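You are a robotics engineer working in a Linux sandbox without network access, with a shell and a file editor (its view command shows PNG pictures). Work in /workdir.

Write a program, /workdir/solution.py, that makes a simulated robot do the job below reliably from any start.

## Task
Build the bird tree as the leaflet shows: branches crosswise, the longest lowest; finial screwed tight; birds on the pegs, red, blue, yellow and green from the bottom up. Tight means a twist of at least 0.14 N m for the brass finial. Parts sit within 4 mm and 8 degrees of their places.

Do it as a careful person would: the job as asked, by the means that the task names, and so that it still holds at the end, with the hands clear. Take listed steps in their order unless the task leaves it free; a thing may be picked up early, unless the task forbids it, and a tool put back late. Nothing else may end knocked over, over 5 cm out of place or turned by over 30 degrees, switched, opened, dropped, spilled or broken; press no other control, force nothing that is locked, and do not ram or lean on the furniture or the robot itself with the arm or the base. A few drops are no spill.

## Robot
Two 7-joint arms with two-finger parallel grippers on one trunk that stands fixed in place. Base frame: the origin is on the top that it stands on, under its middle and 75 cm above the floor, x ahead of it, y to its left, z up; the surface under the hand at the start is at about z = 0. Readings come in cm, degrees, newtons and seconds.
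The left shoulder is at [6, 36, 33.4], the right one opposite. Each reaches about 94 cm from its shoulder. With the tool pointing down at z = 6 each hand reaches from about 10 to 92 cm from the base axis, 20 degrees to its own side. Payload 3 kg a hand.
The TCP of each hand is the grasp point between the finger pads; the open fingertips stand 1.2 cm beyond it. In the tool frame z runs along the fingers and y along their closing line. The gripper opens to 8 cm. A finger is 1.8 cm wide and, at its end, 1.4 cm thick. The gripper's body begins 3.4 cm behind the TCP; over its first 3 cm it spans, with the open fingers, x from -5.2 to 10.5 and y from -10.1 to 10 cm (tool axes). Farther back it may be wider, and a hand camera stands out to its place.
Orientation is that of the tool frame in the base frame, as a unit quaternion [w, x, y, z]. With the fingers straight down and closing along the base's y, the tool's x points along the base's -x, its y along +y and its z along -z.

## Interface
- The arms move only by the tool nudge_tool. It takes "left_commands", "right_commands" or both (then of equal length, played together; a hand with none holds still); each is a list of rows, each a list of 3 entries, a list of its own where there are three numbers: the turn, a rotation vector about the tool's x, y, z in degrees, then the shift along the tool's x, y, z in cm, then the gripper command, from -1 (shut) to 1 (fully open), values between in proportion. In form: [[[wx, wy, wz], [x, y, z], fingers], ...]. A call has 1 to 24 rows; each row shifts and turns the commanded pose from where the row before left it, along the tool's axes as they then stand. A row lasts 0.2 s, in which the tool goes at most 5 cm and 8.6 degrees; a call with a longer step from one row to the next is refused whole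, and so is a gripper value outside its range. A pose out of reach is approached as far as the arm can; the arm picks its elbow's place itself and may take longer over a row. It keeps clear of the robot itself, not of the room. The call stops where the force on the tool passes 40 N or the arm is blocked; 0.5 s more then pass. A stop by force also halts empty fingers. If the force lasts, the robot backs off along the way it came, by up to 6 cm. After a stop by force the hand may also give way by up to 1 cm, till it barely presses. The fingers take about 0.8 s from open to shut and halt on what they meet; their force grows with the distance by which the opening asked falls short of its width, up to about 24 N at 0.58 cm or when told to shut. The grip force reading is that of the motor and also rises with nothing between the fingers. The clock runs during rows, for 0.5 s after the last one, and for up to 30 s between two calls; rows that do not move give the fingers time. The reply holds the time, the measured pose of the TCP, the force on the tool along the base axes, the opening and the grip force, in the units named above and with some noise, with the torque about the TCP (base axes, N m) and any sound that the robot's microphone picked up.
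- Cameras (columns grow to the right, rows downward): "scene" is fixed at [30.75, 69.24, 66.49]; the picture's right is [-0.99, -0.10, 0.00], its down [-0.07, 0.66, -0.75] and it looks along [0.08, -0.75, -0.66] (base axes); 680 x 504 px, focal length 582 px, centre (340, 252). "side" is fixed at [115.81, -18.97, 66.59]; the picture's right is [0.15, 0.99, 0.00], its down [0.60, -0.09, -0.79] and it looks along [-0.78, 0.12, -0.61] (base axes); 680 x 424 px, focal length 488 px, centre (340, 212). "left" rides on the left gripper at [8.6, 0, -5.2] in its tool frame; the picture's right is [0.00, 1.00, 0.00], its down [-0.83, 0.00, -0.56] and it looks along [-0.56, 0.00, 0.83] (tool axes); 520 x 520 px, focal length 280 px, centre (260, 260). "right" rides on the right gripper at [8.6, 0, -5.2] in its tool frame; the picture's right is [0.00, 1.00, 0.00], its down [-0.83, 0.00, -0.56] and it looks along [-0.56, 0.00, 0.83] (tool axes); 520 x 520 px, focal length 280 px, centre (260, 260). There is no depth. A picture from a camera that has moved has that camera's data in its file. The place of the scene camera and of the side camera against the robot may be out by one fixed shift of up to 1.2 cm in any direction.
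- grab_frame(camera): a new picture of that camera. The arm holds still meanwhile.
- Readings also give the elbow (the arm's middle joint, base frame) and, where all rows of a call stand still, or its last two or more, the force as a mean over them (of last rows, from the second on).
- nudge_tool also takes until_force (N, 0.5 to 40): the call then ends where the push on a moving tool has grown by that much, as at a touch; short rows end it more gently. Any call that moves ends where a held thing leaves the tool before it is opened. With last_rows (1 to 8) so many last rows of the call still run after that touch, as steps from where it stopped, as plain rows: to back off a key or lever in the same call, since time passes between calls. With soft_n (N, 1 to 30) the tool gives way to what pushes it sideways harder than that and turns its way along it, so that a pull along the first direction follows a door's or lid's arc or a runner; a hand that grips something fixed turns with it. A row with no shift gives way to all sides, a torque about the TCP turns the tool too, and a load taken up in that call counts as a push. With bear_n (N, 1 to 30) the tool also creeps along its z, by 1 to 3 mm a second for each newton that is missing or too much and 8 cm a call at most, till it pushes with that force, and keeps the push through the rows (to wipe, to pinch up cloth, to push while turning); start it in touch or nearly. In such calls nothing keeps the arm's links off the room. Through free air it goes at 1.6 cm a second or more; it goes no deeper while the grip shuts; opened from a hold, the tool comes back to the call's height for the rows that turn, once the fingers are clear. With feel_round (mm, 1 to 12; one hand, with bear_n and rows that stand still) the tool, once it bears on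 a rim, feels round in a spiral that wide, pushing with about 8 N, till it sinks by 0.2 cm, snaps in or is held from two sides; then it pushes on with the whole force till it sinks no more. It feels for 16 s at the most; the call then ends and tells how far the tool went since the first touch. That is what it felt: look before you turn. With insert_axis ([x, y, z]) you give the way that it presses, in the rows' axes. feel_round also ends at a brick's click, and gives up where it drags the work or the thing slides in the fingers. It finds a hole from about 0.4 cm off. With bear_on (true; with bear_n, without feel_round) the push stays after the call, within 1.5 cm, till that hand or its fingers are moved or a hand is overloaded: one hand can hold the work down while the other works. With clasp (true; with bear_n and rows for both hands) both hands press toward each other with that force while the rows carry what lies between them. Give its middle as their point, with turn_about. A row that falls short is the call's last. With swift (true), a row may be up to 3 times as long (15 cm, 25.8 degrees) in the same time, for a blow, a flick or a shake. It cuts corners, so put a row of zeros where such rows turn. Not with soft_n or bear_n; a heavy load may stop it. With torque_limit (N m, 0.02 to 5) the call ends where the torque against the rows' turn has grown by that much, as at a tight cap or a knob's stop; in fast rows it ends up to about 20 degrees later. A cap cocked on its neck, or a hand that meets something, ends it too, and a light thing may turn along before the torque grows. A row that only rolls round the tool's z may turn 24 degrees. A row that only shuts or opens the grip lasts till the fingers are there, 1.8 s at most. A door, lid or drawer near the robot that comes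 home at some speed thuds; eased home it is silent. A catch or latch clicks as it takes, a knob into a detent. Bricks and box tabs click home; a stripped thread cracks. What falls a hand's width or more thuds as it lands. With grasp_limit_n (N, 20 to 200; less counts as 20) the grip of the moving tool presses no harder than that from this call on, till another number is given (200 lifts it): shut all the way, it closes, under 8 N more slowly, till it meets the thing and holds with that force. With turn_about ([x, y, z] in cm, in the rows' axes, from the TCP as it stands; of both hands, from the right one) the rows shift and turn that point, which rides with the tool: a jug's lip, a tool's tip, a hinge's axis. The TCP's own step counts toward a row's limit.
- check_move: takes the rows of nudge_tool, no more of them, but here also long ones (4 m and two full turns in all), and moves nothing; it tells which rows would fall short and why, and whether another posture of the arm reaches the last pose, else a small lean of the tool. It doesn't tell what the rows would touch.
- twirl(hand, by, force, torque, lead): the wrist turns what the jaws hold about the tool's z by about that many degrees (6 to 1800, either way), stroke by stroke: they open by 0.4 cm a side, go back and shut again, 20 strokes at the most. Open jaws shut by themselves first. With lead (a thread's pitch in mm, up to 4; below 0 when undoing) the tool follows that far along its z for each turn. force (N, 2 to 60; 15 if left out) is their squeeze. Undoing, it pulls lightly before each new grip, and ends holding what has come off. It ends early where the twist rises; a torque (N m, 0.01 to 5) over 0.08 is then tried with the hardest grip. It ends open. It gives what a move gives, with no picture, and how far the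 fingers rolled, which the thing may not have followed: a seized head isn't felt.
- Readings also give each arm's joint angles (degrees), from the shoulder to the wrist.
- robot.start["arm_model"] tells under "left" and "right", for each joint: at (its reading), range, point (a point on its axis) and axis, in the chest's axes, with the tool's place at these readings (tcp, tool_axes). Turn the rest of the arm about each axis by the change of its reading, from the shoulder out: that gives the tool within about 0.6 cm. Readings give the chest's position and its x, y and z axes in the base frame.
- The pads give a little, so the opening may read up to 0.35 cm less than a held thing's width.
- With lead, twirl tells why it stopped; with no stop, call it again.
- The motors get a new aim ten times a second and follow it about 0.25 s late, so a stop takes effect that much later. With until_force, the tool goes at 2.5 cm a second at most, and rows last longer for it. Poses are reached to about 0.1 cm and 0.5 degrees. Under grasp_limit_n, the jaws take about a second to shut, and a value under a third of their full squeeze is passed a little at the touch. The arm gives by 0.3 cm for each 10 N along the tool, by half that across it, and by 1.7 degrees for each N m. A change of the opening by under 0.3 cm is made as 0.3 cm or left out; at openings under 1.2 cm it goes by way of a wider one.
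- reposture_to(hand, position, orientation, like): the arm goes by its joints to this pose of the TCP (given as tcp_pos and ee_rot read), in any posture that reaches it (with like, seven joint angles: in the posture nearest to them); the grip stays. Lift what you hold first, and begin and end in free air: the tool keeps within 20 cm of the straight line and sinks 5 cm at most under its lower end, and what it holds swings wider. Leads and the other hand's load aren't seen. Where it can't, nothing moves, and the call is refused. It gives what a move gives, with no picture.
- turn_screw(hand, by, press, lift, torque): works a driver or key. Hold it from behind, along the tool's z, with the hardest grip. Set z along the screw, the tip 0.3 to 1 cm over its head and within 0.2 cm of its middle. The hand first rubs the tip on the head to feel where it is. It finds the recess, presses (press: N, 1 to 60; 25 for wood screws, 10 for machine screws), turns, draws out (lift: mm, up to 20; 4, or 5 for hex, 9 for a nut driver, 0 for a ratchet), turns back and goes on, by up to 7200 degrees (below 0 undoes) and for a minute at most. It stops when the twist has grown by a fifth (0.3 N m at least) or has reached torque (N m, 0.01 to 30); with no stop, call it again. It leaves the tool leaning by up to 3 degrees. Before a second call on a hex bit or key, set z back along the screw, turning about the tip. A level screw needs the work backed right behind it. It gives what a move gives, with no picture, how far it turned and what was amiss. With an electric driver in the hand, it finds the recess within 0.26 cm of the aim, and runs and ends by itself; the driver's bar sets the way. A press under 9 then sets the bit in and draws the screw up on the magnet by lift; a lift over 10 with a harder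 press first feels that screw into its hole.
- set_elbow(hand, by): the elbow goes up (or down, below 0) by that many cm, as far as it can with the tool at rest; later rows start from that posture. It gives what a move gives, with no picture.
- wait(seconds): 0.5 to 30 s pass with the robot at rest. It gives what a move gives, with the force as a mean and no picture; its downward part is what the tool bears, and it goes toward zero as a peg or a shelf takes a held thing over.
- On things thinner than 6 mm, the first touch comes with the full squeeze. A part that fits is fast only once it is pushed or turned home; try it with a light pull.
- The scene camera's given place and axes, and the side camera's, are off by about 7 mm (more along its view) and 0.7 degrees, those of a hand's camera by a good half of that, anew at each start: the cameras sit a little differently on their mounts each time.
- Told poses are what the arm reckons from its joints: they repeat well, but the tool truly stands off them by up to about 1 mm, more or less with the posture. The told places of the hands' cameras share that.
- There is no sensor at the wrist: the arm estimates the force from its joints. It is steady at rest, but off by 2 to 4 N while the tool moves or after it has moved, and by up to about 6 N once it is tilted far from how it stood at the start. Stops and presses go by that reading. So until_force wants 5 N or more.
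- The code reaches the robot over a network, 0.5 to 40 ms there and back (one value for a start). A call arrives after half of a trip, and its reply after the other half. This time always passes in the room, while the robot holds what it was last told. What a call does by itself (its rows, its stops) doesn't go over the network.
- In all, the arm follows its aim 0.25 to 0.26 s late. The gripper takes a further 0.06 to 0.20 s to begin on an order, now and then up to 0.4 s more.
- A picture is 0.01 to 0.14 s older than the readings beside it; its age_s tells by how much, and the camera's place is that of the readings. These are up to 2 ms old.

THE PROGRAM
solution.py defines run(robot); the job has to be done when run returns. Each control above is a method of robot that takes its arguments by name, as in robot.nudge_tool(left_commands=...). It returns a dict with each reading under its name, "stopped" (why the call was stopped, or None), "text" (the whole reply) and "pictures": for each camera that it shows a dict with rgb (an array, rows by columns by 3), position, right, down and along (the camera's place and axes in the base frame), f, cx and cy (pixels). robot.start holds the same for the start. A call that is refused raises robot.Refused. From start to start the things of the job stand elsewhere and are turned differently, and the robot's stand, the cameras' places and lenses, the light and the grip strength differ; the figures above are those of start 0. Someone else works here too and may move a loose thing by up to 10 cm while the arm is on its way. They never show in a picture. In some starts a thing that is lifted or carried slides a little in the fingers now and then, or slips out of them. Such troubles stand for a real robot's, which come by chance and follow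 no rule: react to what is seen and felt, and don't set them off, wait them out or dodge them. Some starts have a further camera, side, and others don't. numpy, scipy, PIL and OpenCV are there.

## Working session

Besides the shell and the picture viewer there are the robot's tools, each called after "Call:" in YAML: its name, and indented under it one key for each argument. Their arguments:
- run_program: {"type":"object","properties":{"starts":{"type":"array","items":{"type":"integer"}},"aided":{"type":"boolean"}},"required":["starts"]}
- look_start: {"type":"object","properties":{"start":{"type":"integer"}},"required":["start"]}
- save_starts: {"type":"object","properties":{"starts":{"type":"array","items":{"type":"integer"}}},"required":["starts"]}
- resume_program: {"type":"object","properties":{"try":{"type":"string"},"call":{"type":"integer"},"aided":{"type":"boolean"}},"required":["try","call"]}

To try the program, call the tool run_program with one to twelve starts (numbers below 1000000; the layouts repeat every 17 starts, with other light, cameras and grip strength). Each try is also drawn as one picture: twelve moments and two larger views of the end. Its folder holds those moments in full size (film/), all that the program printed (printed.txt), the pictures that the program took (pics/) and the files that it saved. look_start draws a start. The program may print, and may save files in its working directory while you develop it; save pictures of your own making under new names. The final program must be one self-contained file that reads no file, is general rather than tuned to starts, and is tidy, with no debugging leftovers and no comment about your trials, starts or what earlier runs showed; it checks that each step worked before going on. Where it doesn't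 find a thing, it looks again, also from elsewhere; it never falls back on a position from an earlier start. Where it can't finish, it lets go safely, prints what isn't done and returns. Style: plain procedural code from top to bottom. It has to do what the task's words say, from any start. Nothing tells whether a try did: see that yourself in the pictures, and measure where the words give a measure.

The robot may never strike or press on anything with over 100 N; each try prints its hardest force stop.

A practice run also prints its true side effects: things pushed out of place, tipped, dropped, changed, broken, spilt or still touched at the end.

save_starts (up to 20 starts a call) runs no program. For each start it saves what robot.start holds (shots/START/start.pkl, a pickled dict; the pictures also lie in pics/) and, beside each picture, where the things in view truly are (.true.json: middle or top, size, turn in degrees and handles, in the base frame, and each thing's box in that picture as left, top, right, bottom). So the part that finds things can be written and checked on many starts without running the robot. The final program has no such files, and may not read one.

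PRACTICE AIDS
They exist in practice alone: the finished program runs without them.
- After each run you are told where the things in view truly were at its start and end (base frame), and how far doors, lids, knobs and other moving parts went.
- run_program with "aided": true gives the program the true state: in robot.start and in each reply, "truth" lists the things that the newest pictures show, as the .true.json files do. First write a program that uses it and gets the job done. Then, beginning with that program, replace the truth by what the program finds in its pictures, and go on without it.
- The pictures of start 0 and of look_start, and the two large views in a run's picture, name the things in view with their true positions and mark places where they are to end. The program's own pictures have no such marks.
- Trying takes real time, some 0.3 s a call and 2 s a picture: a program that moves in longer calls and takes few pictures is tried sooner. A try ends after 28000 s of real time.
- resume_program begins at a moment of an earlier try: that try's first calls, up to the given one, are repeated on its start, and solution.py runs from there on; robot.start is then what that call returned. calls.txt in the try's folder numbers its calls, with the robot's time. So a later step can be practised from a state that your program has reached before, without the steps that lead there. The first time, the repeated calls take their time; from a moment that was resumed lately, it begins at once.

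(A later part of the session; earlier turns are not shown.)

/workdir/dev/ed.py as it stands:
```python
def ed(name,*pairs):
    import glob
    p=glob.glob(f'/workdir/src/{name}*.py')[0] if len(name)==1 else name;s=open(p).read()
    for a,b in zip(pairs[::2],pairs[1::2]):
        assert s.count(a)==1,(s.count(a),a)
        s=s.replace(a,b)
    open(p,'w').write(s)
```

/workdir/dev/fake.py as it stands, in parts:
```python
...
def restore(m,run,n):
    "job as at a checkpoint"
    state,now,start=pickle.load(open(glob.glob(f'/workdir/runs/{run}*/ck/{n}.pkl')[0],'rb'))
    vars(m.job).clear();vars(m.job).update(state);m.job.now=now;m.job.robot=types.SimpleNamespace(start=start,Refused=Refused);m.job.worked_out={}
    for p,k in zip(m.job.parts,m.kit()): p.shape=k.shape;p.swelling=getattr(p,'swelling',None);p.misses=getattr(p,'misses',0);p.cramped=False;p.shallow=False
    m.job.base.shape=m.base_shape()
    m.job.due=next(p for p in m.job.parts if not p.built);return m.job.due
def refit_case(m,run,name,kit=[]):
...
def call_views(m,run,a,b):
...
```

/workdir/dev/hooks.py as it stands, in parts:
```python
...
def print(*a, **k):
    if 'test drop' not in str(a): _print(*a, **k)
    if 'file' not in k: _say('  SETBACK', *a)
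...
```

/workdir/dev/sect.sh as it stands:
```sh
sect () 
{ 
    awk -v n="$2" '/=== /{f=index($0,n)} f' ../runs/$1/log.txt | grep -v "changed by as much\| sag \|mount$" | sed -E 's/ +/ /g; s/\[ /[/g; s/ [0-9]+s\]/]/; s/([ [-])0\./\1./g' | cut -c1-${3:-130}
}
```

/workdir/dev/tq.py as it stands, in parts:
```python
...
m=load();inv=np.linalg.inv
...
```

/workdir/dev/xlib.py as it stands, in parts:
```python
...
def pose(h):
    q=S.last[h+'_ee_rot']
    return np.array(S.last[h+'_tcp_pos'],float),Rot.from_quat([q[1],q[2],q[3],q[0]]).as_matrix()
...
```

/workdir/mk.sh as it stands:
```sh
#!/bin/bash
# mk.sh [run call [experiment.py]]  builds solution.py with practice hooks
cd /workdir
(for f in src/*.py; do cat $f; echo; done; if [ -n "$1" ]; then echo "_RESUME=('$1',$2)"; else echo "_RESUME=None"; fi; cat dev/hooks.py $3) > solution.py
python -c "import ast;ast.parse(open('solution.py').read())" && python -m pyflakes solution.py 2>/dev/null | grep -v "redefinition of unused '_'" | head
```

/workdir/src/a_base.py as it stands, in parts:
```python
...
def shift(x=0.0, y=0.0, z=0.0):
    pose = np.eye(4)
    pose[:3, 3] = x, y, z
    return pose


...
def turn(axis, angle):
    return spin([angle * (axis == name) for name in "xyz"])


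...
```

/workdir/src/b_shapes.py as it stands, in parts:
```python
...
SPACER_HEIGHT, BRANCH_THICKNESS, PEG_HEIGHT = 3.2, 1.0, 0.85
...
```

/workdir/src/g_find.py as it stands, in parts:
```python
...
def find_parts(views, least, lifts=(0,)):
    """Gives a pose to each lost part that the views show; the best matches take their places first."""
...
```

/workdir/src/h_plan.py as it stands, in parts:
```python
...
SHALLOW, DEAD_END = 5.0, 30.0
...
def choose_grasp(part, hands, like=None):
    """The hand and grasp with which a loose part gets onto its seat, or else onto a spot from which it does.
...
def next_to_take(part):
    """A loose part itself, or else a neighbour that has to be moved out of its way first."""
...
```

```bash
cd /workdir; cat dev/hooks.py; cat dev/fake.py; cat dev/tp.py; cat dev/ed.py; cat dev/sm.py
```

```text
# ======== practice hooks
import pickle as _pk, time as _tm, os as _os, traceback as _tb
np.set_printoptions(precision=2, suppress=True, linewidth=200)
_D = SimpleNamespace(n=0, k=0, truth={}, t0=_tm.time(), log=open('log.txt', 'w'), quiet=0)
_LIMIT = 5400
def _say(*a): print(f"[{_D.n} {job.now['time']:.0f}s]", *a, file=_D.log, flush=True)
class _Proxy:
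    def __init__(s, r, start): s._r, s.start, s.Refused = r, start, r.Refused
    def __getattr__(s, name):
        def f(**kw):
            if _tm.time() - _D.t0 > _LIMIT: raise RuntimeError('practice time limit')
            try: r = getattr(s._r, name)(**kw); _D.n += 1
            except s.Refused as e:
                _say('   REFUSED', name, str(e)[:90], kw.get('hand'), np.round(kw.get('like', 0)), 'from', posture(kw['hand']).round() if 'hand' in kw else ''); raise
            if r.get('truth'): _D.truth = r['truth']
            heard = [l for l in r['text'].split('\n') if 'heard' in l or 'leant' in l or 'struck' in l or l.startswith(('stopped:', 'fingers rolled'))]
            if name == 'twirl': _say('   twirl', kw['by'], r.get('stopped'), tool_pose(kw['hand'])[2, 3].round(2), r[kw['hand'] + '_tcp_pos'], r[kw['hand'] + '_width'])
            if r.get('stopped') or heard: _say('   !', name, (r.get('stopped') or '')[:110], heard or '')
            return r
        return f
def _true(part, pose):
    T = _D.truth.get('things', []) if isinstance(_D.truth, dict) else _D.truth
    if not T or pose is None: return ''
    off = {'stem': (0, 0, 10), 'branch': (0, 0, .925), 'finial': (0, 0, 1.5), None: (0, 0, 2.6)}.get(part.kind, (-.39, 0, 1.86) if part.kind in BIRD_COLOURS else (0, 0, 1.6))
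    c = apply(pose, np.array([off]))[0]; t = min(T, key=lambda t: norm(c - t['centre']))
    if norm(c - t['centre']) > 1.5: return ''
    return f"err{c - t['centre']} l{lean_of(pose):.1f}/{t['tilt']} h{heading_of(pose[:, 0]):.0f}/{t['yaw']}"
def _desc(T):
    T = inv(job.site) @ T
    return f"({T[0,3]:.1f} {T[1,3]:.1f} {T[2,3]:.1f} h{heading_of(np.cross(T[:3,1],[0,0,-1])):.0f} t{np.degrees(np.arctan2(-T[2,0],-T[2,2])):.0f} r{np.degrees(np.arcsin(T[2,1])):.0f})"
def _overlay(shape, seen, v, covers, size=260):
    c = apply(seen, shape.middle[None])[0]; half = min(norm(shape.corners - shape.middle, axis=1).max() * 1.3, 12)
    x = project(v, c[None], np.eye(4))[0]; w = min(half / max(c[2], 1) * v.focal, 260); k = size / 2 / w
    if w == 260: x = v.centre
    A = np.array([[k, 0, size / 2 - k * x[0]], [0, k, size / 2 - k * x[1]]])
    im = cv2.warpAffine(v.rgb, A, (size, size), flags=cv2.INTER_CUBIC); im = (255 * (np.clip(im, 0, 255) / 255) ** .75).astype(np.uint8)
    p, n, wt, o = visible_edges(shape, v, seen, covers)
    for q, oo in zip(project(v, p, inv(seen)) @ A[:, :2].T + A[:, 2], o):
        cv2.circle(im, tuple(int(a) for a in np.rint(q * 8)), 4, (0, 255, 255) if oo else (255, 0, 255), -1, cv2.LINE_AA, 3)
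    return im
def _state(): return {k: v for k, v in vars(job).items() if k not in ('robot', 'debug_fits', 'debug_plan', 'worked_out', 'now')}
def _pic(tag, part, poses, views):
    _os.makedirs('ov', exist_ok=True); _D.k += 1
    ims = [_overlay(part.shape, inv(eye_of(v)) @ P, v, covers_for(part, P)(v)) for P, v in zip(poses, views)]
    cv2.imwrite(f'ov/{_D.n:04d}_{tag}_{part.kind}.jpg', np.hstack(ims)[..., ::-1])
def _keep(tag, part, views, **more):
    "the inputs of a fit, to repeat it offline"
    _os.makedirs('fits', exist_ok=True)
    slim = [{k: (x.astype(np.uint8) if k == 'rgb' else x) for k, x in vars(v).items() if k != 'kinds'} for v in views]
    for s, v in zip(slim, views): s['rgb'] = cv2.imencode('.png', np.clip(np.rint(v.rgb), 0, 255).astype(np.uint8))[1]
    parts = [{k: x for k, x in vars(p).items() if k != 'shape'} for p in job.parts]
    _pk.dump(dict(views=slim, parts=parts, index=[p is part for p in job.parts].index(True), site=job.site, lens=job.lens, cast=job.cast, leaflet=job.leaflet,
                  base=job.base.pose, truth=_D.truth, now={k: v for k, v in job.now.items() if k != 'pictures'}, **more), open(f'fits/{_D.n:04d}_{tag}.pkl', 'wb'))
def _wrap(name):
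    def deco(g):
        f = globals()[name]; globals()[name] = lambda *a, **k: g(f, *a, **k)
    return deco
def _checkpoint(tag):
    _os.makedirs('ck', exist_ok=True)
    now = {k: v for k, v in job.now.items() if k != 'pictures'}
    grasps = {id(p.shape): vars(p.shape).pop('grasps', None) for p in job.parts[::-1] if hasattr(p.shape, 'grasps')}
    _pk.dump((_state(), now, {k: v for k, v in job.robot.start.items() if k != 'pictures'}), open(f'ck/{_D.n}.pkl', 'wb'))
    for p in job.parts:
        if grasps.get(id(p.shape)) is not None: p.shape.grasps = grasps[id(p.shape)]
    _say(tag)
@_wrap('install')
def _(f, part):
    _checkpoint(f'=== {part.name} ' + ('lost' if part.pose is None else f'{(inv(job.site) @ part.pose)[:3, 3]} lean {lean_of(part.pose):.0f}') + f' real {_tm.time() - _D.t0:.0f}')
    return f(part)
@_wrap('next_to_take')
def _(f, part):
    r = f(part)
    if r is not part or part.cramped: _say('  TIGHT', r.name, part.cramped)
    return r
@_wrap('choose_grasp')
def _(f, part, *a, **k):
    t = _tm.time(); h, g = f(part, *a, **k)
    if h is None: _say('  no grasp')
    else: _say(f'  grasp {h} w{g.width:.1f} g{g.cost:.1f} {_desc(part.pose @ g.taken)} [{_tm.time() - t:.0f}s]')
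    return h, g
_fits = []
@_wrap('settled')
def _(f, *a, **k):
    r = f(*a, **k); _fits.append(r[1]); return r
@_wrap('refit')
def _(f, part, views, *a):
    P = part.pose; _fits.clear(); _keep('refit', part, views); r = f(part, views, *a)
    _say(f'  refit {part.name} q{_fits[0]:.2f}/{max(_fits):.2f}', 'LOST' if part.pose is None else f'moved {(centre_of(part.shape, part.pose) - centre_of(part.shape, P))} rot {norm(rotation_between(P, part.pose)):.0f}', _true(part, part.pose))
    _pic('refit', part, [P if part.pose is None else part.pose] * len(views), views); return r
@_wrap('fit_in_hand')
def _(f, part, views):
    P = part.in_hand; _keep('hand', part, views); q = f(part, views)
    _say(f'  in hand q{q:.2f} w{job.now[part.hand + "_width"]} d{(centre_of(part.shape, part.in_hand) - centre_of(part.shape, P))} r{rotation_between(inv(part.in_hand), inv(P))}', _true(part, views[-1].tool @ part.in_hand))
    _pic('hand', part, [v.tool @ part.in_hand for v in views], views); return q
@_wrap('fit_mate')
def _(f, part, views):
    m = mate_of(part); P = m.pose; _keep('mate', part, views); q = f(part, views); tip = np.array([[0, 0, 20. * (m.kind == 'stem') + 4 * (m.kind is None)]])
    _say(f'  mate q{q:.2f} d{(apply(m.pose, tip) - apply(P, tip))[0]} r{rotation_between(P, m.pose)}', _true(m, m.pose))
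    _pic('mate', m, [m.pose] * len(views), views); return q
@_wrap('is_seated')
def _(f, part, views, *a):
    _keep('seat', part, views); g = globals(); fp = g['fit_pose']; got = []
    g['fit_pose'] = lambda *a, **k: (got.append(fp(*a, **k)), got[-1])[1]
    r = f(part, views, *a); g['fit_pose'] = fp; P, q = got[-1]; seat = mate_of(part).pose @ inv(mate_of(part).seat) @ part.seat
    _say(f'  seated {r} q{q:.2f} d{centre_of(part.shape, P) - centre_of(part.shape, seat)} r{rotation_between(seat, P)}', _true(part, P))
    _pic('seat', part, [P] * len(views), views); return r
@_wrap('feel_to')
def _(f, hand, goal, *a):
    r = f(hand, goal, *a); _say(f'  feel {_desc(goal)} short {r:.2f} off {(tool_pose(hand) - goal)[:3, 3]} F {job.now[hand + "_ft_force"]} w{job.now[hand + "_width"]}'); return r
@_wrap('mount')
def _(f, part):
    _checkpoint('  mount'); return f(part)
@_wrap('choose_seat')
def _(f, part, *a, **k):
    s, d = f(part, *a, **k); _say('  seat', None if s is None else f'{_desc(s @ inv(part.in_hand))} drop {d:.1f}'); return s, d
_print = print
def print(*a, **k):
    if 'test drop' not in str(a): _print(*a, **k)
    if 'file' not in k: _say('  SETBACK', *a)
@_wrap('branch_sag')
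def _(f, part, seat, view):
    _keep('sag', part, [view], seat=seat); r = f(part, seat, view); _say(f'  sag {r:.2f}'); return r
@_wrap('fit_at')
def _(f, *a, **k):
    r = f(*a, **k); job.debug_fits = getattr(job, 'debug_fits', []) + [r]; return r
@_wrap('find_parts')
def _(f, views, least, *a, **k):
    lost = [p for p in job.parts if p.pose is None]; job.debug_fits = []; t = _tm.time(); f(views, least, *a, **k)
    if 0 < len(lost) < 8:
        _say('  find', [(p.name, 'no' if p.pose is None else f'{(inv(job.site) @ p.pose)[:3, 3]} {_true(p, p.pose)}') for p in lost], sorted([round(float(x[1]), 2) for x in job.debug_fits])[::-1][:4], f'[{_tm.time() - t:.0f}s]')
        for p in lost:
            if p.pose is not None: vs = best_views(centre_of(p.shape, p.pose), views); _pic('find', p, [p.pose] * len(vs), vs)
@_wrap('look_over')
def _(f):
    _checkpoint('=== look over'); return f()
for _n in ('put_down', 'search', 'screw_tight'):
    @_wrap(_n)
    def _(f, part, *a, _n=_n):
        _say(' ', _n); r = f(part, *a); _say(' ', _n, 'done', r, '' if part.hand is None else tool_pose(part.hand)[:3, 3]); return r
_run = run
def run(robot):
    try:
        if 'arm_model' in robot.start and robot.start['time'] == 0 or not _RESUME: _run(_Proxy(robot, robot.start))
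        else:
            state, now, start = _pk.load(open('/workdir/runs/%s/ck/%d.pkl' % _RESUME, 'rb'))
            vars(job).update(state); job.now = now; job.robot = _Proxy(robot, start); _D.n = _RESUME[1]; job.worked_out = {}; job.failed = []; job.tried = None; job.base.seat = job.site
            for p in job.parts:
                p.cramped = False; p.shallow = getattr(p, 'shallow', False)
                if p.built and not hasattr(p, 'seat'): p.seat = p.pose
            g = globals(); g['wake_up'] = lambda r: None; g['prepare'] = lambda: None
            g['experiment']() if 'experiment' in g else _run(None)
    except Exception: _say(_tb.format_exc()); raise
    finally: _say('END real', round(_tm.time() - _D.t0), 'cpu', round(_tm.process_time()), 'MB', __import__('resource').getrusage(0).ru_maxrss // 1024, [p.name for p in job.parts if not p.built])
def _one_thread():
    import ctypes
    cv2.setNumThreads(1)
        for f in ('scipy_openblas_set_num_threads64_', 'scipy_openblas_set_num_threads', 'openblas_set_num_threads'):
            if hasattr(ctypes.CDLL(lib), f): getattr(ctypes.CDLL(lib), f)(1)
try: _one_thread()
except Exception: pass
import pickle,sys,importlib.util,subprocess,numpy as np
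class Refused(Exception): pass
class Fake:
    Refused=Refused
    def __init__(s,i): s.start=pickle.load(open(f'/workdir/shots/{i}/start.pkl','rb'))
def load(*names):
    import glob,types
    fs=sorted(glob.glob('/workdir/src/*.py')) if not names else [glob.glob(f'/workdir/src/{n}*.py')[0] for n in names]
    m=types.ModuleType('sol')
    for f in fs: exec(compile(open(f).read(),f,'exec'),m.__dict__)
    return m
import glob,types
def data(i,m):
    "loads survey data of start i into module m's job; returns dict of view lists"
    f=sorted(glob.glob(f'/workdir/runs/*_start{i}/data.pkl'))[-1]
    D=pickle.load(open(f,'rb'));r=Fake(i%17);m.wake_up(r);m.job.site=D.pop('site')
    for k in D: D[k]=[types.SimpleNamespace(**{**v,'rgb':v['rgb'].astype(np.float32),'kinds':{}}) for v in D[k]]
    for vs in D.values():
        for v in vs:
            if v.camera in m.HANDS:
                t=v.told@np.linalg.inv(m.CAMERA_MOUNT);t[:3,3]=v.tool[:3,3];v.tool=t;v.told=t@m.CAMERA_MOUNT;v.opening=8.0
    return D
import cv2
from PIL import Image
def logviews(m,run):
    out=[]
    for tag,cam,r in pickle.load(open(f'/workdir/runs/{run}/log.pkl','rb')):
        p=r['pictures'][cam];R=np.stack([p['right'],p['down'],p['along']],1)@m.CAMERA_MOUNT[:3,:3].T
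        m.job.now[cam+'_tcp_pos']=p['position']-R@m.CAMERA_MOUNT[:3,3]-{'left':np.array([.08,-.055,0]),'right':np.array([-.07,-.06,.03])}.get(cam,0)
        v=m.as_view(cam,r['pictures'][cam]);v.tag=tag;out.append(v)
    return out
def overlay(m,shape,seen,v,size=300,half=None,covers=(),centre=None):
    c=m.apply(seen,(shape.corners.mean(0) if centre is None else np.array(centre))[None])[0]
    if half is None: half=np.linalg.norm(shape.corners-shape.corners.mean(0),axis=1).max()*1.25
    x=m.project(v,c[None],np.eye(4))[0];w=half/max(c[2],1)*v.focal;k=size/2/w
    A=np.array([[k,0,size/2-k*x[0]],[0,k,size/2-k*x[1]]])
    im=cv2.warpAffine(v.rgb,A,(size,size),flags=cv2.INTER_CUBIC);im=(255*(np.clip(im,0,255)/255)**.75).astype(np.uint8)
    p,n,wt,o=m.visible_edges(shape,v,seen,covers)
    for q,oo in zip(m.project(v,p,np.linalg.inv(seen))@A[:,:2].T+A[:,2],o):
        cv2.circle(im,tuple(int(a) for a in np.rint(q*8)),5,(0,255,255) if oo else (255,0,255),-1,cv2.LINE_AA,3)
    return im
def show(ims,cols,f='/workdir/dev/o.png'):
    ims=list(ims)
    while len(ims)%cols: ims.append(ims[0]*0)
    Image.fromarray(np.vstack([np.hstack(ims[i:i+cols]) for i in range(0,len(ims),cols)])).save(f)
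import json
def truth(i):
    T={}
    for f in glob.glob(f'/workdir/shots/{i%17}/pics/*.true.json'):
        for t in json.load(open(f))['things']: T[(t['name'],tuple(t['centre']))]=t
    return list(T.values())
STARTS=[1,13,0,4,7,10,11,12]
def surveyed(i,m):
    "sets m.job up as after get_bearings; returns the views"
    fs=sorted(glob.glob(f'/workdir/runs/*_start{i}/data2.pkl'))
    if fs:
        D=pickle.load(open(fs[-1],'rb'));m.wake_up(Fake(i%17))
        for k in ('site','lens','cast','leaflet'): setattr(m.job,k,D[k])
        return [types.SimpleNamespace(**{**v,'rgb':v['rgb'].astype(np.float32),'kinds':{}}) for v in D['views']]
    D=data(i,m)
    for h in m.HANDS: m.calibrate(h,D['base_'+h]);m.calibrate(h,[v for v in D['base_'+h]+D['table']+D['over'] if v.camera==h]);m.balance_colours(h,D['base_'+h])
    m.locate_leaflet(D['table']+D['over'][1:3])
    return D['table']+D['base_left']+D['base_right']
def restore(m,run,n):
    "job as at a checkpoint"
    state,now,start=pickle.load(open(glob.glob(f'/workdir/runs/{run}*/ck/{n}.pkl')[0],'rb'))
    vars(m.job).clear();vars(m.job).update(state);m.job.now=now;m.job.robot=types.SimpleNamespace(start=start,Refused=Refused);m.job.worked_out={}
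    for p,k in zip(m.job.parts,m.kit()): p.shape=k.shape;p.swelling=getattr(p,'swelling',None);p.misses=getattr(p,'misses',0);p.cramped=False;p.shallow=False
    m.job.base.shape=m.base_shape()
    m.job.due=next(p for p in m.job.parts if not p.built);return m.job.due
def refit_case(m,run,name,kit=[]):
    "job as at a kept fit; gives the part, the views and the record"
    D=pickle.load(open(glob.glob(f'/workdir/runs/{run}*/fits/{name}*.pkl')[0],'rb'));J=m.job
    for k in ('site','lens','cast','leaflet','now'): setattr(J,k,D[k])
    if not kit: kit+=m.kit()
    J.parts=[types.SimpleNamespace(shape=k.shape,**p) for k,p in zip(kit,D['parts'])]
    J.base=types.SimpleNamespace(kind=None,shape=m.base_shape(),pose=D['base'],seat=J.site)
    V=[types.SimpleNamespace(**{**v,'rgb':(v['rgb'] if v['rgb'].ndim==3 else cv2.imdecode(v['rgb'],1)).astype(np.float32),'kinds':{}}) for v in D['views']]
    return J.parts[D['index']],V,D
def call_views(m,run,a,b):
    "the hand pictures of calls a..b of a run as views (job must be restored)"
    d=glob.glob(f'/workdir/runs/{run}*')[0]
    calls=[int(l.split()[0]) for l in open(d+'/calls.txt') if 'grab_frame' in l]
    pics=sorted([f for f in glob.glob(d+'/pics/*.png') if not f.split('/')[-1].startswith('000')],key=lambda f:int(f.split('/')[-1].split('_')[0]))
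    out=[]
    for c,f in zip(calls,pics):
        cam=f.split('_')[-1][:-4]
        if a<=c<=b and cam in m.HANDS:
            p=json.load(open(f[:-4]+'.json'));p['rgb']=np.array(Image.open(f).convert('RGB'))
            R=np.stack([p['right'],p['down'],p['along']],1)@m.CAMERA_MOUNT[:3,:3].T
            m.job.now[cam+'_tcp_pos']=p['position']-R@m.CAMERA_MOUNT[:3,3]-{'left':np.array([.08,-.055,0]),'right':np.array([-.07,-.06,.03])}[cam]*0
            v=m.as_view(cam,p);v.call=c;out.append(v)
    return out
"plans every step offline on the surveyed layouts"
from tq import *
np.set_printoptions(precision=0)
def desc(T):
    T=inv(m.job.site)@T
    return f"(h{m.heading_of(np.cross(T[:3,1],[0,0,-1])):.0f} t{np.degrees(np.arctan2(-T[2,0],-T[2,2])):.0f} r{np.degrees(np.arcsin(T[2,1])):.0f} z{T[2,3]:.1f})"
quiet='-q' in sys.argv
for i in ([int(a) for a in sys.argv[1:] if a!='-q'] or range(17)):
    setup(i,0);J=m.job;t00=time.time();nd=0
    for p in J.parts:
        m.take_awkward_first(p);J.due=p;J.worked_out={};s=f"{i} {p.name[:12]:12} l{m.lean_of(p.pose):.0f} {(inv(J.site)@p.pose)[:2,3]}";t=time.time();bad=False
        for k in range(5):
            q=m.next_to_take(p);s+=' CRAMPED'*p.cramped+' NEIGHBOUR'*(q is not p);h,g=m.choose_grasp(p,m.HANDS);p.cramped=False
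            if h is None or k==4: s+=' NO PLAN';p.pose=m.seats(p)[0][0];bad=True;break
            p.hand=h;c=m.mount_costs(h,p,g.held[None],np.array([g.width]))[0].min();p.hand=None;spot=how=None if np.isfinite(c) else 1;s+=f" | {h[0]} c{c:.1f} w{g.width:.1f} g{g.cost:.1f} {desc(p.pose@g.taken)}";bad|=g.cost>=5 or (how is not None and m.lean_of(p.pose)>5) or (how is None and c>7)
            if spot is None:
                c,d=m.mount_costs(h,p,g.held[None],np.array([g.width]));k=c[0].argmin();p.pose=m.seats(p)[0][k]
                s+=f" -> {desc(p.pose@g.held)} drop {d[0,k]:.1f} mc{c[0,k]:.1f}"
                if p.kind=='stem': p.pose=m.seats(p)[0][0]
                break
            nd+=1;p.hand,p.in_hand,p.width=h,inv(g.held),g.width;T,how=m.choose_stopover(p);p.hand=None;P=T@inv(g.held)
            s+=f" -> DOWN {desc(T)} lean{m.lean_of(P):.0f}";p.pose=m.shift(*P[:2,3],1.2)@m.turn('z',m.heading_of(P[:,0])) if how else m.moved(P,(0,0,1.2-m.apply(P,p.shape.corners)[:,2].min()))
        p.built=True
        if bad or not quiet: print(s,f'[{time.time()-t:.0f}s]',flush=True)
    print(i,'set-downs',nd,'time',round(time.time()-t00),flush=True)
def ed(name,*pairs):
    import glob
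    p=glob.glob(f'/workdir/src/{name}*.py')[0] if len(name)==1 else name;s=open(p).read()
    for a,b in zip(pairs[::2],pairs[1::2]):
        assert s.count(a)==1,(s.count(a),a)
        s=s.replace(a,b)
    open(p,'w').write(s)
"sm.py runprefix: per part, the trials of each mount, put-downs (P), searches (S), pick-ups (g) and setbacks (!)"
import sys,glob,re
for d in sorted(glob.glob(f'/workdir/runs/{sys.argv[1]}*')):
    out=[];inm=False
    for l in open(d+'/log.txt'):
        b=l.split('] ',1)[-1].strip()
        if b.startswith('==='):
            n=b[4:].split(' [')[0].split(' lost')[0].replace(' cm branch','br').replace('spacer ','sp').replace('first ','1').replace('second ','2').replace(' bird','');out.append([n[:7]]);inm=False
        elif b=='mount': out[-1].append(0);inm=True
        elif b.startswith('feel') and inm: k=max(i for i,x in enumerate(out[-1]) if isinstance(x,int));out[-1][k]+=1
        elif b.startswith('DROP'): out[-1].append('D')
        elif 'test drop' in b or 'tree is built' in b: pass
        elif b=='put_down': out[-1].append('P');inm=False
        elif b=='search': out[-1].append('S');inm=False
        elif b.startswith('grasp'): inm=False
        elif b.startswith('SETBACK') and out: out[-1].append('!')
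        elif b.startswith('seated False'): out[-1].append('?')
    print(d.split('/')[-1],' '.join(p[0]+':'+''.join(f'{x},' if isinstance(x,int) and x else '' if x==0 else x for x in p[1:]).rstrip(',')[:30] for p in out))
```

```bash
cd /workdir/dev; cat tq.py; ls; grep -n "0343\|\[34[0-9] \|\[3[0-3][0-9] " ../runs/039_start104/log.txt | head -40
```

```text
import sys,time,os,pickle;sys.path.insert(0,'/workdir/dev')
from fake import *
np.set_printoptions(precision=2,suppress=True,linewidth=170)
m=load();inv=np.linalg.inv
def setup(i,upto):
    m.wake_up(Fake(i%17));J=m.job;J.site,J.leaflet,poses=pickle.load(open(f'/workdir/dev/survey{i}.pkl','rb'));J.parts=m.kit();J.ground+=m.furniture(J.site)
    J.base=m.SimpleNamespace(pose=J.site);J.worked_out={}
    for h in m.HANDS: J.now[h+'_joint angles']=J.rest[h]
    for p,P in zip(J.parts,poses): p.pose=P
    for p in J.parts[:upto]: p.pose=m.seats(p)[0][0];p.built=True
    return J.parts[upto]
if __name__=='__main__':
  for i,k in [(1,0),(1,9),(1,14),(13,12),(13,15),(13,17)]:
    p=setup(i,k);g=m.grasps_of(p);print(i,p.name,len(g),(inv(m.job.site)@p.pose)[:3,3],p.pose[:3,3])
    for h in m.HANDS:
        T=p.pose@g.taken;d=T[:,2,2]<-.45
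        r0=m.room_for(h,p,T[d],g.width[d],[(0,0,0)]);r=m.room_for(h,p,T[d],g.width[d],m.way_out(7))
        c=m.ground_costs(h,p,T,g.width);mc=m.mount_costs(h,p,g.held,g.width)[0].min(1)
        print('  ',h,d.sum(),(r0>0).sum(),(r>0).sum(),np.isfinite(c).sum(),'mount',np.isfinite(mc).sum(),'both',np.isfinite(mc+c).sum())
    print('  spots',[m.apply(inv(m.job.site),s[None])[0,:2] for s in m.free_spots(p)])
  D=data(13,m)
  for h in m.HANDS: m.calibrate(h,D['base_'+h]);m.calibrate(h,[v for v in D['base_'+h]+D['table']+D['over'] if v.camera==h])
  P=pickle.load(open(f'/workdir/dev/survey13.pkl','rb'))[2][0];sh=m.stem_shape()
  show([overlay(m,sh,inv(m.eye_of(v))@P,v,300,half=4,centre=(0,0,z)) for v in m.best_views(m.centre_of(sh,P),D['table']+D['base_right']) for z in (1,19)],6)
a.txt
b.txt
bad_near.pkl
bad_peg.pkl
cal0.py
cal_left.npy
cal_right.npy
d1.py
d10.py
d11.py
d12.py
d13.py
d14.py
d15.py
d16.py
d17.py
d18.py
d19.py
d2.py
d20.py
d21.py
d22.py
d23.py
d24.py
d3.py
d4.py
d5.py
d6.py
d7.py
d8.py
d9.py
e1.py
e2.py
e3.py
e4.py
e5.py
e6.py
ed.py
fake.py
hooks.py
kin.py
leaf.png
leaf.py
lg.sh
m1.py
m2.py
m3.py
m4.py
mc.py
mc1.txt
mont.py
o.png
o1.png
o2.png
o3.png
orth2.py
ortho.py
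ov.py
p1.py
reg.py
sag.pkl
sc0.png
sc12.png
sc16.png
sc4.png
sc8.png
sd.png
sect.sh
shapefit.py
sm.py
solution_020.py
solution_023.py
src_bak1
src_bak2
src_bak3
src_bak4
src_bak5
survey0.pkl
survey1.pkl
survey10.pkl
survey11.pkl
survey12.pkl
survey13.pkl
survey14.pkl
survey15.pkl
survey16.pkl
survey2.pkl
survey3.pkl
survey4.pkl
survey5.pkl
survey6.pkl
survey7.pkl
survey8.pkl
survey9.pkl
t.py
t1.py
t2.py
t3.py
t4.py
t_b0.py
t_b1.py
t_b2.py
t_meet.py
t_post.py
t_post2.py
tp.py
tpA.txt
tpB.txt
tpa.txt
tpb.txt
tq.py
tr.py
x1.py
x_drop.py
x_feel.py
x_flip.py
x_lean.py
x_lost.py
x_one.py
x_txt.py
xlib.py
137:[301 462s]   in hand q0.66 w2.7 d[-0.01  0.01 -0.02] r[-0.36  1.43 -0.29] 
138:[303 468s]   DROP 15 cm branch [  5.29 -34.31  15.61] lean 104.0
139:[306 472s]   SETBACK 15 cm branch: the right arm fell short
140:[307 473s]   mount
141:[307 473s]   seat (0.0 0.0 17.2 h-89 t-18 r-1) drop 3.0
142:[311 478s]   in hand q0.14 w4.8 d[-0.02 -0.05 -0.01] r[-1.63 -1.34 -2.7 ] 
143:[311 478s]   mate q0.68 d[ 0.03  0.01 -0.  ] r[-0.04  0.8   1.55] 
144:[311 478s]   seat (-0.1 0.0 17.2 h-91 t-20 r-3) drop 3.0
145:[315 486s]   feel (-0.1 0.0 21.6 h-91 t-20 r-3) short 0.00 off [-0.06  0.03 -0.  ] F [-1.4, 0.2, 0.4] w4.8
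146:[316 486s]   in hand q0.17 w4.8 d[-0.01  0.01 -0.11] r[-0.19 -0.39 -0.59] 
147:[317 488s]   feel (-0.1 0.0 20.2 h-91 t-20 r-3) short 0.00 off [-0.03 -0.05 -0.05] F [-0.4, -0.6, 0.0] w4.8
148:[323 494s]   mate q0.63 d[0.02 0.02 0.03] r[-0.64  0.13 -1.44] 
149:[323 494s]   seated False q0.11 d[-0.01  0.01 -0.25] r[ 3.12 -0.99 -3.1 ] 
150:[325 497s]   mate q0.64 d[0.01 0.   0.  ] r[-0.04 -0.14 -0.28] 
151:[325 497s]   seated False q0.12 d[-0.22 -0.14 -0.06] r[-0.7  -1.04  1.91] 
152:[328 501s]   mate q0.63 d[ 0.   -0.01  0.03] r[-0.15 -0.08  1.49] 
153:[328 501s]   seated False q0.15 d[-0.16  0.02 -0.23] r[ 0.73  2.53 -0.49] 
154:[332 508s]   mate q0.62 d[-0.1  -0.04 -0.02] r[ 0.68 -1.15 -1.16] 
155:[332 508s]   seated False q0.15 d[-0.27 -0.03 -0.22] r[-0.53 -0.09 -5.59] 
156:[332 508s]   SETBACK 15 cm branch: it is not seen in its place
157:[332 508s]   search
158:[343 522s]   refit first green bird q0.64/0.71 moved [ 0.04 -0.01  0.  ] rot 1 
159:[343 522s]   find [('15 cm branch', '[ 4.59 -8.31  2.6 ] ')] [0.73, 0.67, 0.48, 0.43] [7s]
160:[343 522s]   search done None 
161:[343 522s]   lean 89.0 slope -0.0
162:[343 522s]   TIGHT 15 cm branch True
163:[343 522s]   no grasp
164:[343 522s]   SETBACK 15 cm branch: there is no room to take it
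165:[343 522s]   search
```

```bash
cd /workdir/dev; cp -r ../src src_bak6; PYTHONPATH=. python - <<'E'
from ed import ed
ed('h','''    spots = [x for x in (0, -3.2, 3.2, -4.5, 4.5, -6.5, 6.5) if abs(x) < shape.outline[0]]
    holds = [(shift(x, 0, z), 1.8 if x else 2.8, abs(x) / 4 + z - 1.4) for x in spots for z in (1.4, 1.7)]
    holds += [(shift(z=BRANCH_THICKNESS) @ turn("x", 180) @ hold, width, cost + SHALLOW) for hold, width, cost in holds]
    holds += [(shift(x, 0, 0.5) @ turn("x", side) @ shift(z=z), 1.0, abs(x) / 4 + z + 1)
              for x in (-3.2, 3.2) for side in (-90, 90) for z in (0, 0.6, 1.2)]
''','''    spots = [side * x for x in (3.2, 4.5, 6.5, 8.5) for side in (-1, 1) if x < shape.outline[0]]
    holds = [(shift(x, 0, z), 1.8 if x else 2.8, abs(x) / 4 + z - 1.4 + SHALLOW * (abs(x) > 7))
             for x in [0, *spots] for z in (1.4, 1.7)]
    holds += [(shift(z=BRANCH_THICKNESS) @ turn("x", 180) @ hold, width, cost + SHALLOW) for hold, width, cost in holds]
    holds += [(shift(x, 0, 0.5) @ turn("x", side) @ shift(z=z), 1.0, abs(x) / 4 + z + 1 + SHALLOW * (abs(x) > 4))
              for x, side in product(spots, (-90, 90))
              for z in ((0, 0.6, 1.2) if abs(x) < shape.outline[0] - 1.8 else [1.55])]
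''')
E
cat > t_s104.py <<'E'
from tq import *
p=restore(m,'039_start104',307);J=m.job
q,V,D=refit_case(m,'039_start104','0343_refit')
for a in J.parts: a.cramped=False
br=[a for a in J.parts if a.name=='15 cm branch'][0]
print(br.pose, br.hand)
if br.pose is None:
    vs=call_views(m,'039_start104',333,343);m.find_parts(vs,0.55,(0,1.2))
print((inv(J.site)@br.pose).round(2))
J.due=br;J.worked_out={};J.failed=[]
for h in m.HANDS: J.now[h+'_joint angles']=J.rest[h]
t=time.time();n=m.next_to_take(br);print(n.name,br.cramped,time.time()-t)
h,g=m.choose_grasp(n,m.HANDS);print(h,None if g is None else (g.width,g.cost,(inv(J.site)@n.pose@g.taken).round(2),g.held.round(2)),time.time()-t)
E
OMP_NUM_THREADS=1 python t_s104.py
```

```text
None None
[[ 0.78 -0.01  0.62  4.53]
 [ 0.62  0.01 -0.78 -8.33]
 [-0.    1.    0.01  2.59]
 [ 0.    0.    0.    1.  ]]
15 cm branch False 1.2065234184265137
right (np.float64(1.0), np.float64(9.175), array([[  0.6 ,   0.62,   0.51,  -0.27],
       [  0.48,  -0.78,   0.39, -12.74],
       [  0.64,   0.01,  -0.77,   4.16],
       [  0.  ,   0.  ,   0.  ,   1.  ]]), array([[ 0.77, -0.  ,  0.64, -6.5 ],
       [ 0.64, -0.  , -0.77,  1.55],
       [ 0.  ,  1.  , -0.  ,  0.5 ],
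       [ 0.  ,  0.  ,  0.  ,  1.  ]])) 7.5377912521362305
```

```bash
cd /workdir/dev; (OMP_NUM_THREADS=1 python tp.py -q 0 7 8 > tpA.txt 2>&1 &) ; OMP_NUM_THREADS=1 python tp.py -q 13 9 10 > tpB.txt 2>&1; sleep 20; cat tpA.txt tpB.txt | cut -c1-260; cd ..; ./mk.sh
```

```text
0 12 cm branch l1 [16. -7.] | l c1.3 w0.4 g5.0 (h-7 t1 r-0 z2.6) -> (h91 t0 r0 z22.4) drop 0.0 mc1.3 [4s]
0 set-downs 2 time 93
7 finial       l94 [-16.  17.] | l cinf w2.4 g0.4 (h19 t-12 r0 z1.6) -> DOWN (h139 t-12 r0 z2.9) lean94 | l cinf w2.4 g0.3 (h139 t-49 r0 z2.9) -> DOWN (h60 t33 r0 z2.8) lean12 | r c1.1 w2.4 g0.4 (h-75 t0 r0 z3.0) -> (h-105 t0 r0 z22.8) drop 0.0 mc1.1 [17s]
7 first green  l93 [-17.  26.] | l cinf w2.8 g0.3 (h-153 t18 r-1 z1.7) -> DOWN (h-15 t-63 r-0 z3.0) lean12 | r c1.0 w2.8 g0.3 (h-150 t-15 r0 z3.0) -> (h-150 t-15 r0 z22.6) drop 0.0 mc1.1 [17s]
7 set-downs 4 time 110
8 second red b l0 [15.  6.] | r cinf w2.8 g5.6 (h164 t-22 r0 z2.2) -> DOWN (h-172 t-22 r-0 z3.4) lean0 | r c1.1 w2.8 g0.3 (h113 t-30 r0 z2.9) -> (h142 t-30 r0 z9.9) drop 0.0 mc1.2 [9s]
8 set-downs 3 time 110
13 first green  l93 [-15.  15.] | r cinf w3.5 g2.0 (h177 t-20 r-5 z1.9) -> DOWN (h87 t-20 r-5 z3.2) lean93 | r c1.6 w3.5 g1.8 (h86 t2 r-13 z3.5) -> (h90 t-90 r7 z22.7) drop 0.0 mc1.8 [20s]
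13 set-downs 3 time 101
9 first green  l92 [-17.  27.] | r cinf w3.5 g3.0 (h178 t-28 r-2 z1.8) -> DOWN (h-122 t-28 r-2 z3.6) lean92 | r c1.9 w3.5 g1.8 (h-122 t0 r-17 z3.5) -> (h90 t-90 r7 z22.7) drop 0.0 mc2.1 [18s]
9 set-downs 3 time 116
10 spacer 1     l89 [16. 22.] | r cinf w3.2 g5.5 (h-79 t-10 r-1 z2.1) -> DOWN (h-169 t-10 r-1 z3.4) lean89 | r c1.9 w3.0 g0.1 (h-79 t7 r0 z2.8) -> (h-90 t-83 r0 z5.6) drop 4.0 mc1.9 [20s]
10 first yellow l106 [16. 26.] | l cinf w3.5 g2.4 (h15 t25 r5 z2.1) -> DOWN (h-82 t-59 r7 z3.8) lean24 | r c1.4 w3.5 g1.4 (h-92 t-22 r7 z3.4) -> (h90 t-22 r7 z18.8) drop 0.0 mc1.4 [12s]
10 set-downs 2 time 103
```

```bash
cd /workdir/dev; . ./sect.sh; sect 035_start85 "12 cm branch" 170; sect 039_start102 "12 cm branch" 170
```

```text
[280] === 12 cm branch [15.62 -7.23 .05] lean 1 real 720
[280] grasp right w0.4 g7.0 (15.1 -12.1 2.5 h84 t-1 r-1) [4s]
[286] refit 12 cm branch q0.71/0.71 moved [-.02 -.01 -.03] rot 1 
[286] no grasp
[286] SETBACK 12 cm branch: it lies otherwise than it did
[286] grasp left w0.4 g6.4 (16.2 -2.4 2.6 h-52 t0 r-0) [2s]
[292] refit 12 cm branch q0.76/0.76 moved [. .01 .03] rot 2 
[292] no grasp
[292] SETBACK 12 cm branch: it lies otherwise than it did
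[293] grasp left w0.4 g5.0 (16.1 -2.3 2.6 h-6 t-2 r0) [1s]
[299] refit 12 cm branch q0.73/0.73 moved [.03 .03 .01] rot 3 
[299] grasp left w0.4 g5.0 (16.3 -2.4 2.6 h-7 t1 r-1) [1s]
[301] feel (16.3 -2.4 2.6 h-7 t1 r-1) short .00 off [. -.06 .07] F [.7, .9, 1.4] w2.17
[304] in hand q0.85 w0.28 d[.47 -.13 .05] r[.65 1.17 -6.08] 
[304] seat (-4.7 -.1 22.5 h85 t1 r0) drop .0
[309] in hand q0.71 w0.28 d[-. .01 . ] r[-.31 .52 -.43] 
[309] mate q0.61 d[-.07 .05 .02] r[-.27 -.26 -.03] 
[309] seat (-4.7 .1 22.6 h84 t2 r0) drop .0
[313] feel (-4.7 .1 22.8 h84 t2 r0) short .00 off [.06 .01 -.03] F [1.6, .6, .6] w0.28
[314] in hand q0.71 w0.28 d[.03 -.03 -.05] r[-.22 .21 .16] 
[315] feel (-4.7 .1 22.6 h84 t2 r0) short .00 off [.05 -.01 -.07] F [1.7, 1.3, 1.3] w0.28
[322] mate q0.76 d[.08 -.05 -.09] r[.3 .11 .02] 
[322] seated True q0.70 d[-.01 .02 -.03] r[-1.32 -.51 -.09] 
[285] === 12 cm branch [15.6 -7.21 .08] lean 2 real 763
[285] grasp right w0.4 g5.0 (15.1 -12.1 2.7 h173 t-2 r-1) [3s]
[290] refit 12 cm branch q0.69/0.69 moved [-.06 .02 -.04] rot 1 
[290] no grasp
[290] SETBACK 12 cm branch: it lies otherwise than it did
[290] grasp left w0.4 g5.0 (16.2 -2.3 2.6 h-7 t1 r0) [0s]
[296] refit 12 cm branch q0.72/0.72 moved [.03 -.14 -.25] rot 2 
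[296] grasp left w0.4 g5.0 (16.2 -2.4 2.4 h-7 t3 r-1) [0s]
[298] feel (16.2 -2.4 2.4 h-7 t3 r-1) short .00 off [.02 .01 .04] F [-.1, -.9, -.1] w2.13
[301] in hand q0.71 w0.27 d[-.1 .01 .04] r[.23 .78 .28] 
[301] seat (-4.8 -.2 22.5 h91 t0 r-0) drop .0
[306] in hand q0.69 w0.27 d[.07 -.05 -.06] r[.32 2.41 -.04] 
[306] mate q0.57 d[-.05 -.01 -.03] r[-.03 -.46 -.79] 
[306] seat (-4.8 -.1 22.3 h91 t3 r1) drop .0
[310] feel (-4.8 -.1 22.5 h91 t3 r1) short .00 off [-. .02 -.06] F [-.9, .0, .7] w0.27
[311] in hand q0.68 w0.27 d[-.04 . -.03] r[-.34 -.16 .48] 
[312] feel (-4.8 -.1 22.3 h91 t3 r1) short .00 off [-.01 .05 -.06] F [.1, -1.3, .9] w0.27
[318] mate q0.69 d[-. -.01 -.04] r[.13 .11 .48] 
[318] seated True q0.60 d[.02 .07 -.11] r[-1.2 -.31 -.4 ] 
[318] SETBACK Giving up: end of the test.
[319] SETBACK Not done: finial, first red bird, second red bird, first blue bird, second blue bird, first yellow bird, second yellow bird, first green bird, second green 
[319] END real 849 cpu 109 MB 419 ['finial', 'first red bird', 'second red bird', 'first blue bird', 'second blue bird', 'first yellow bird', 'second yellow bird', 'first
```

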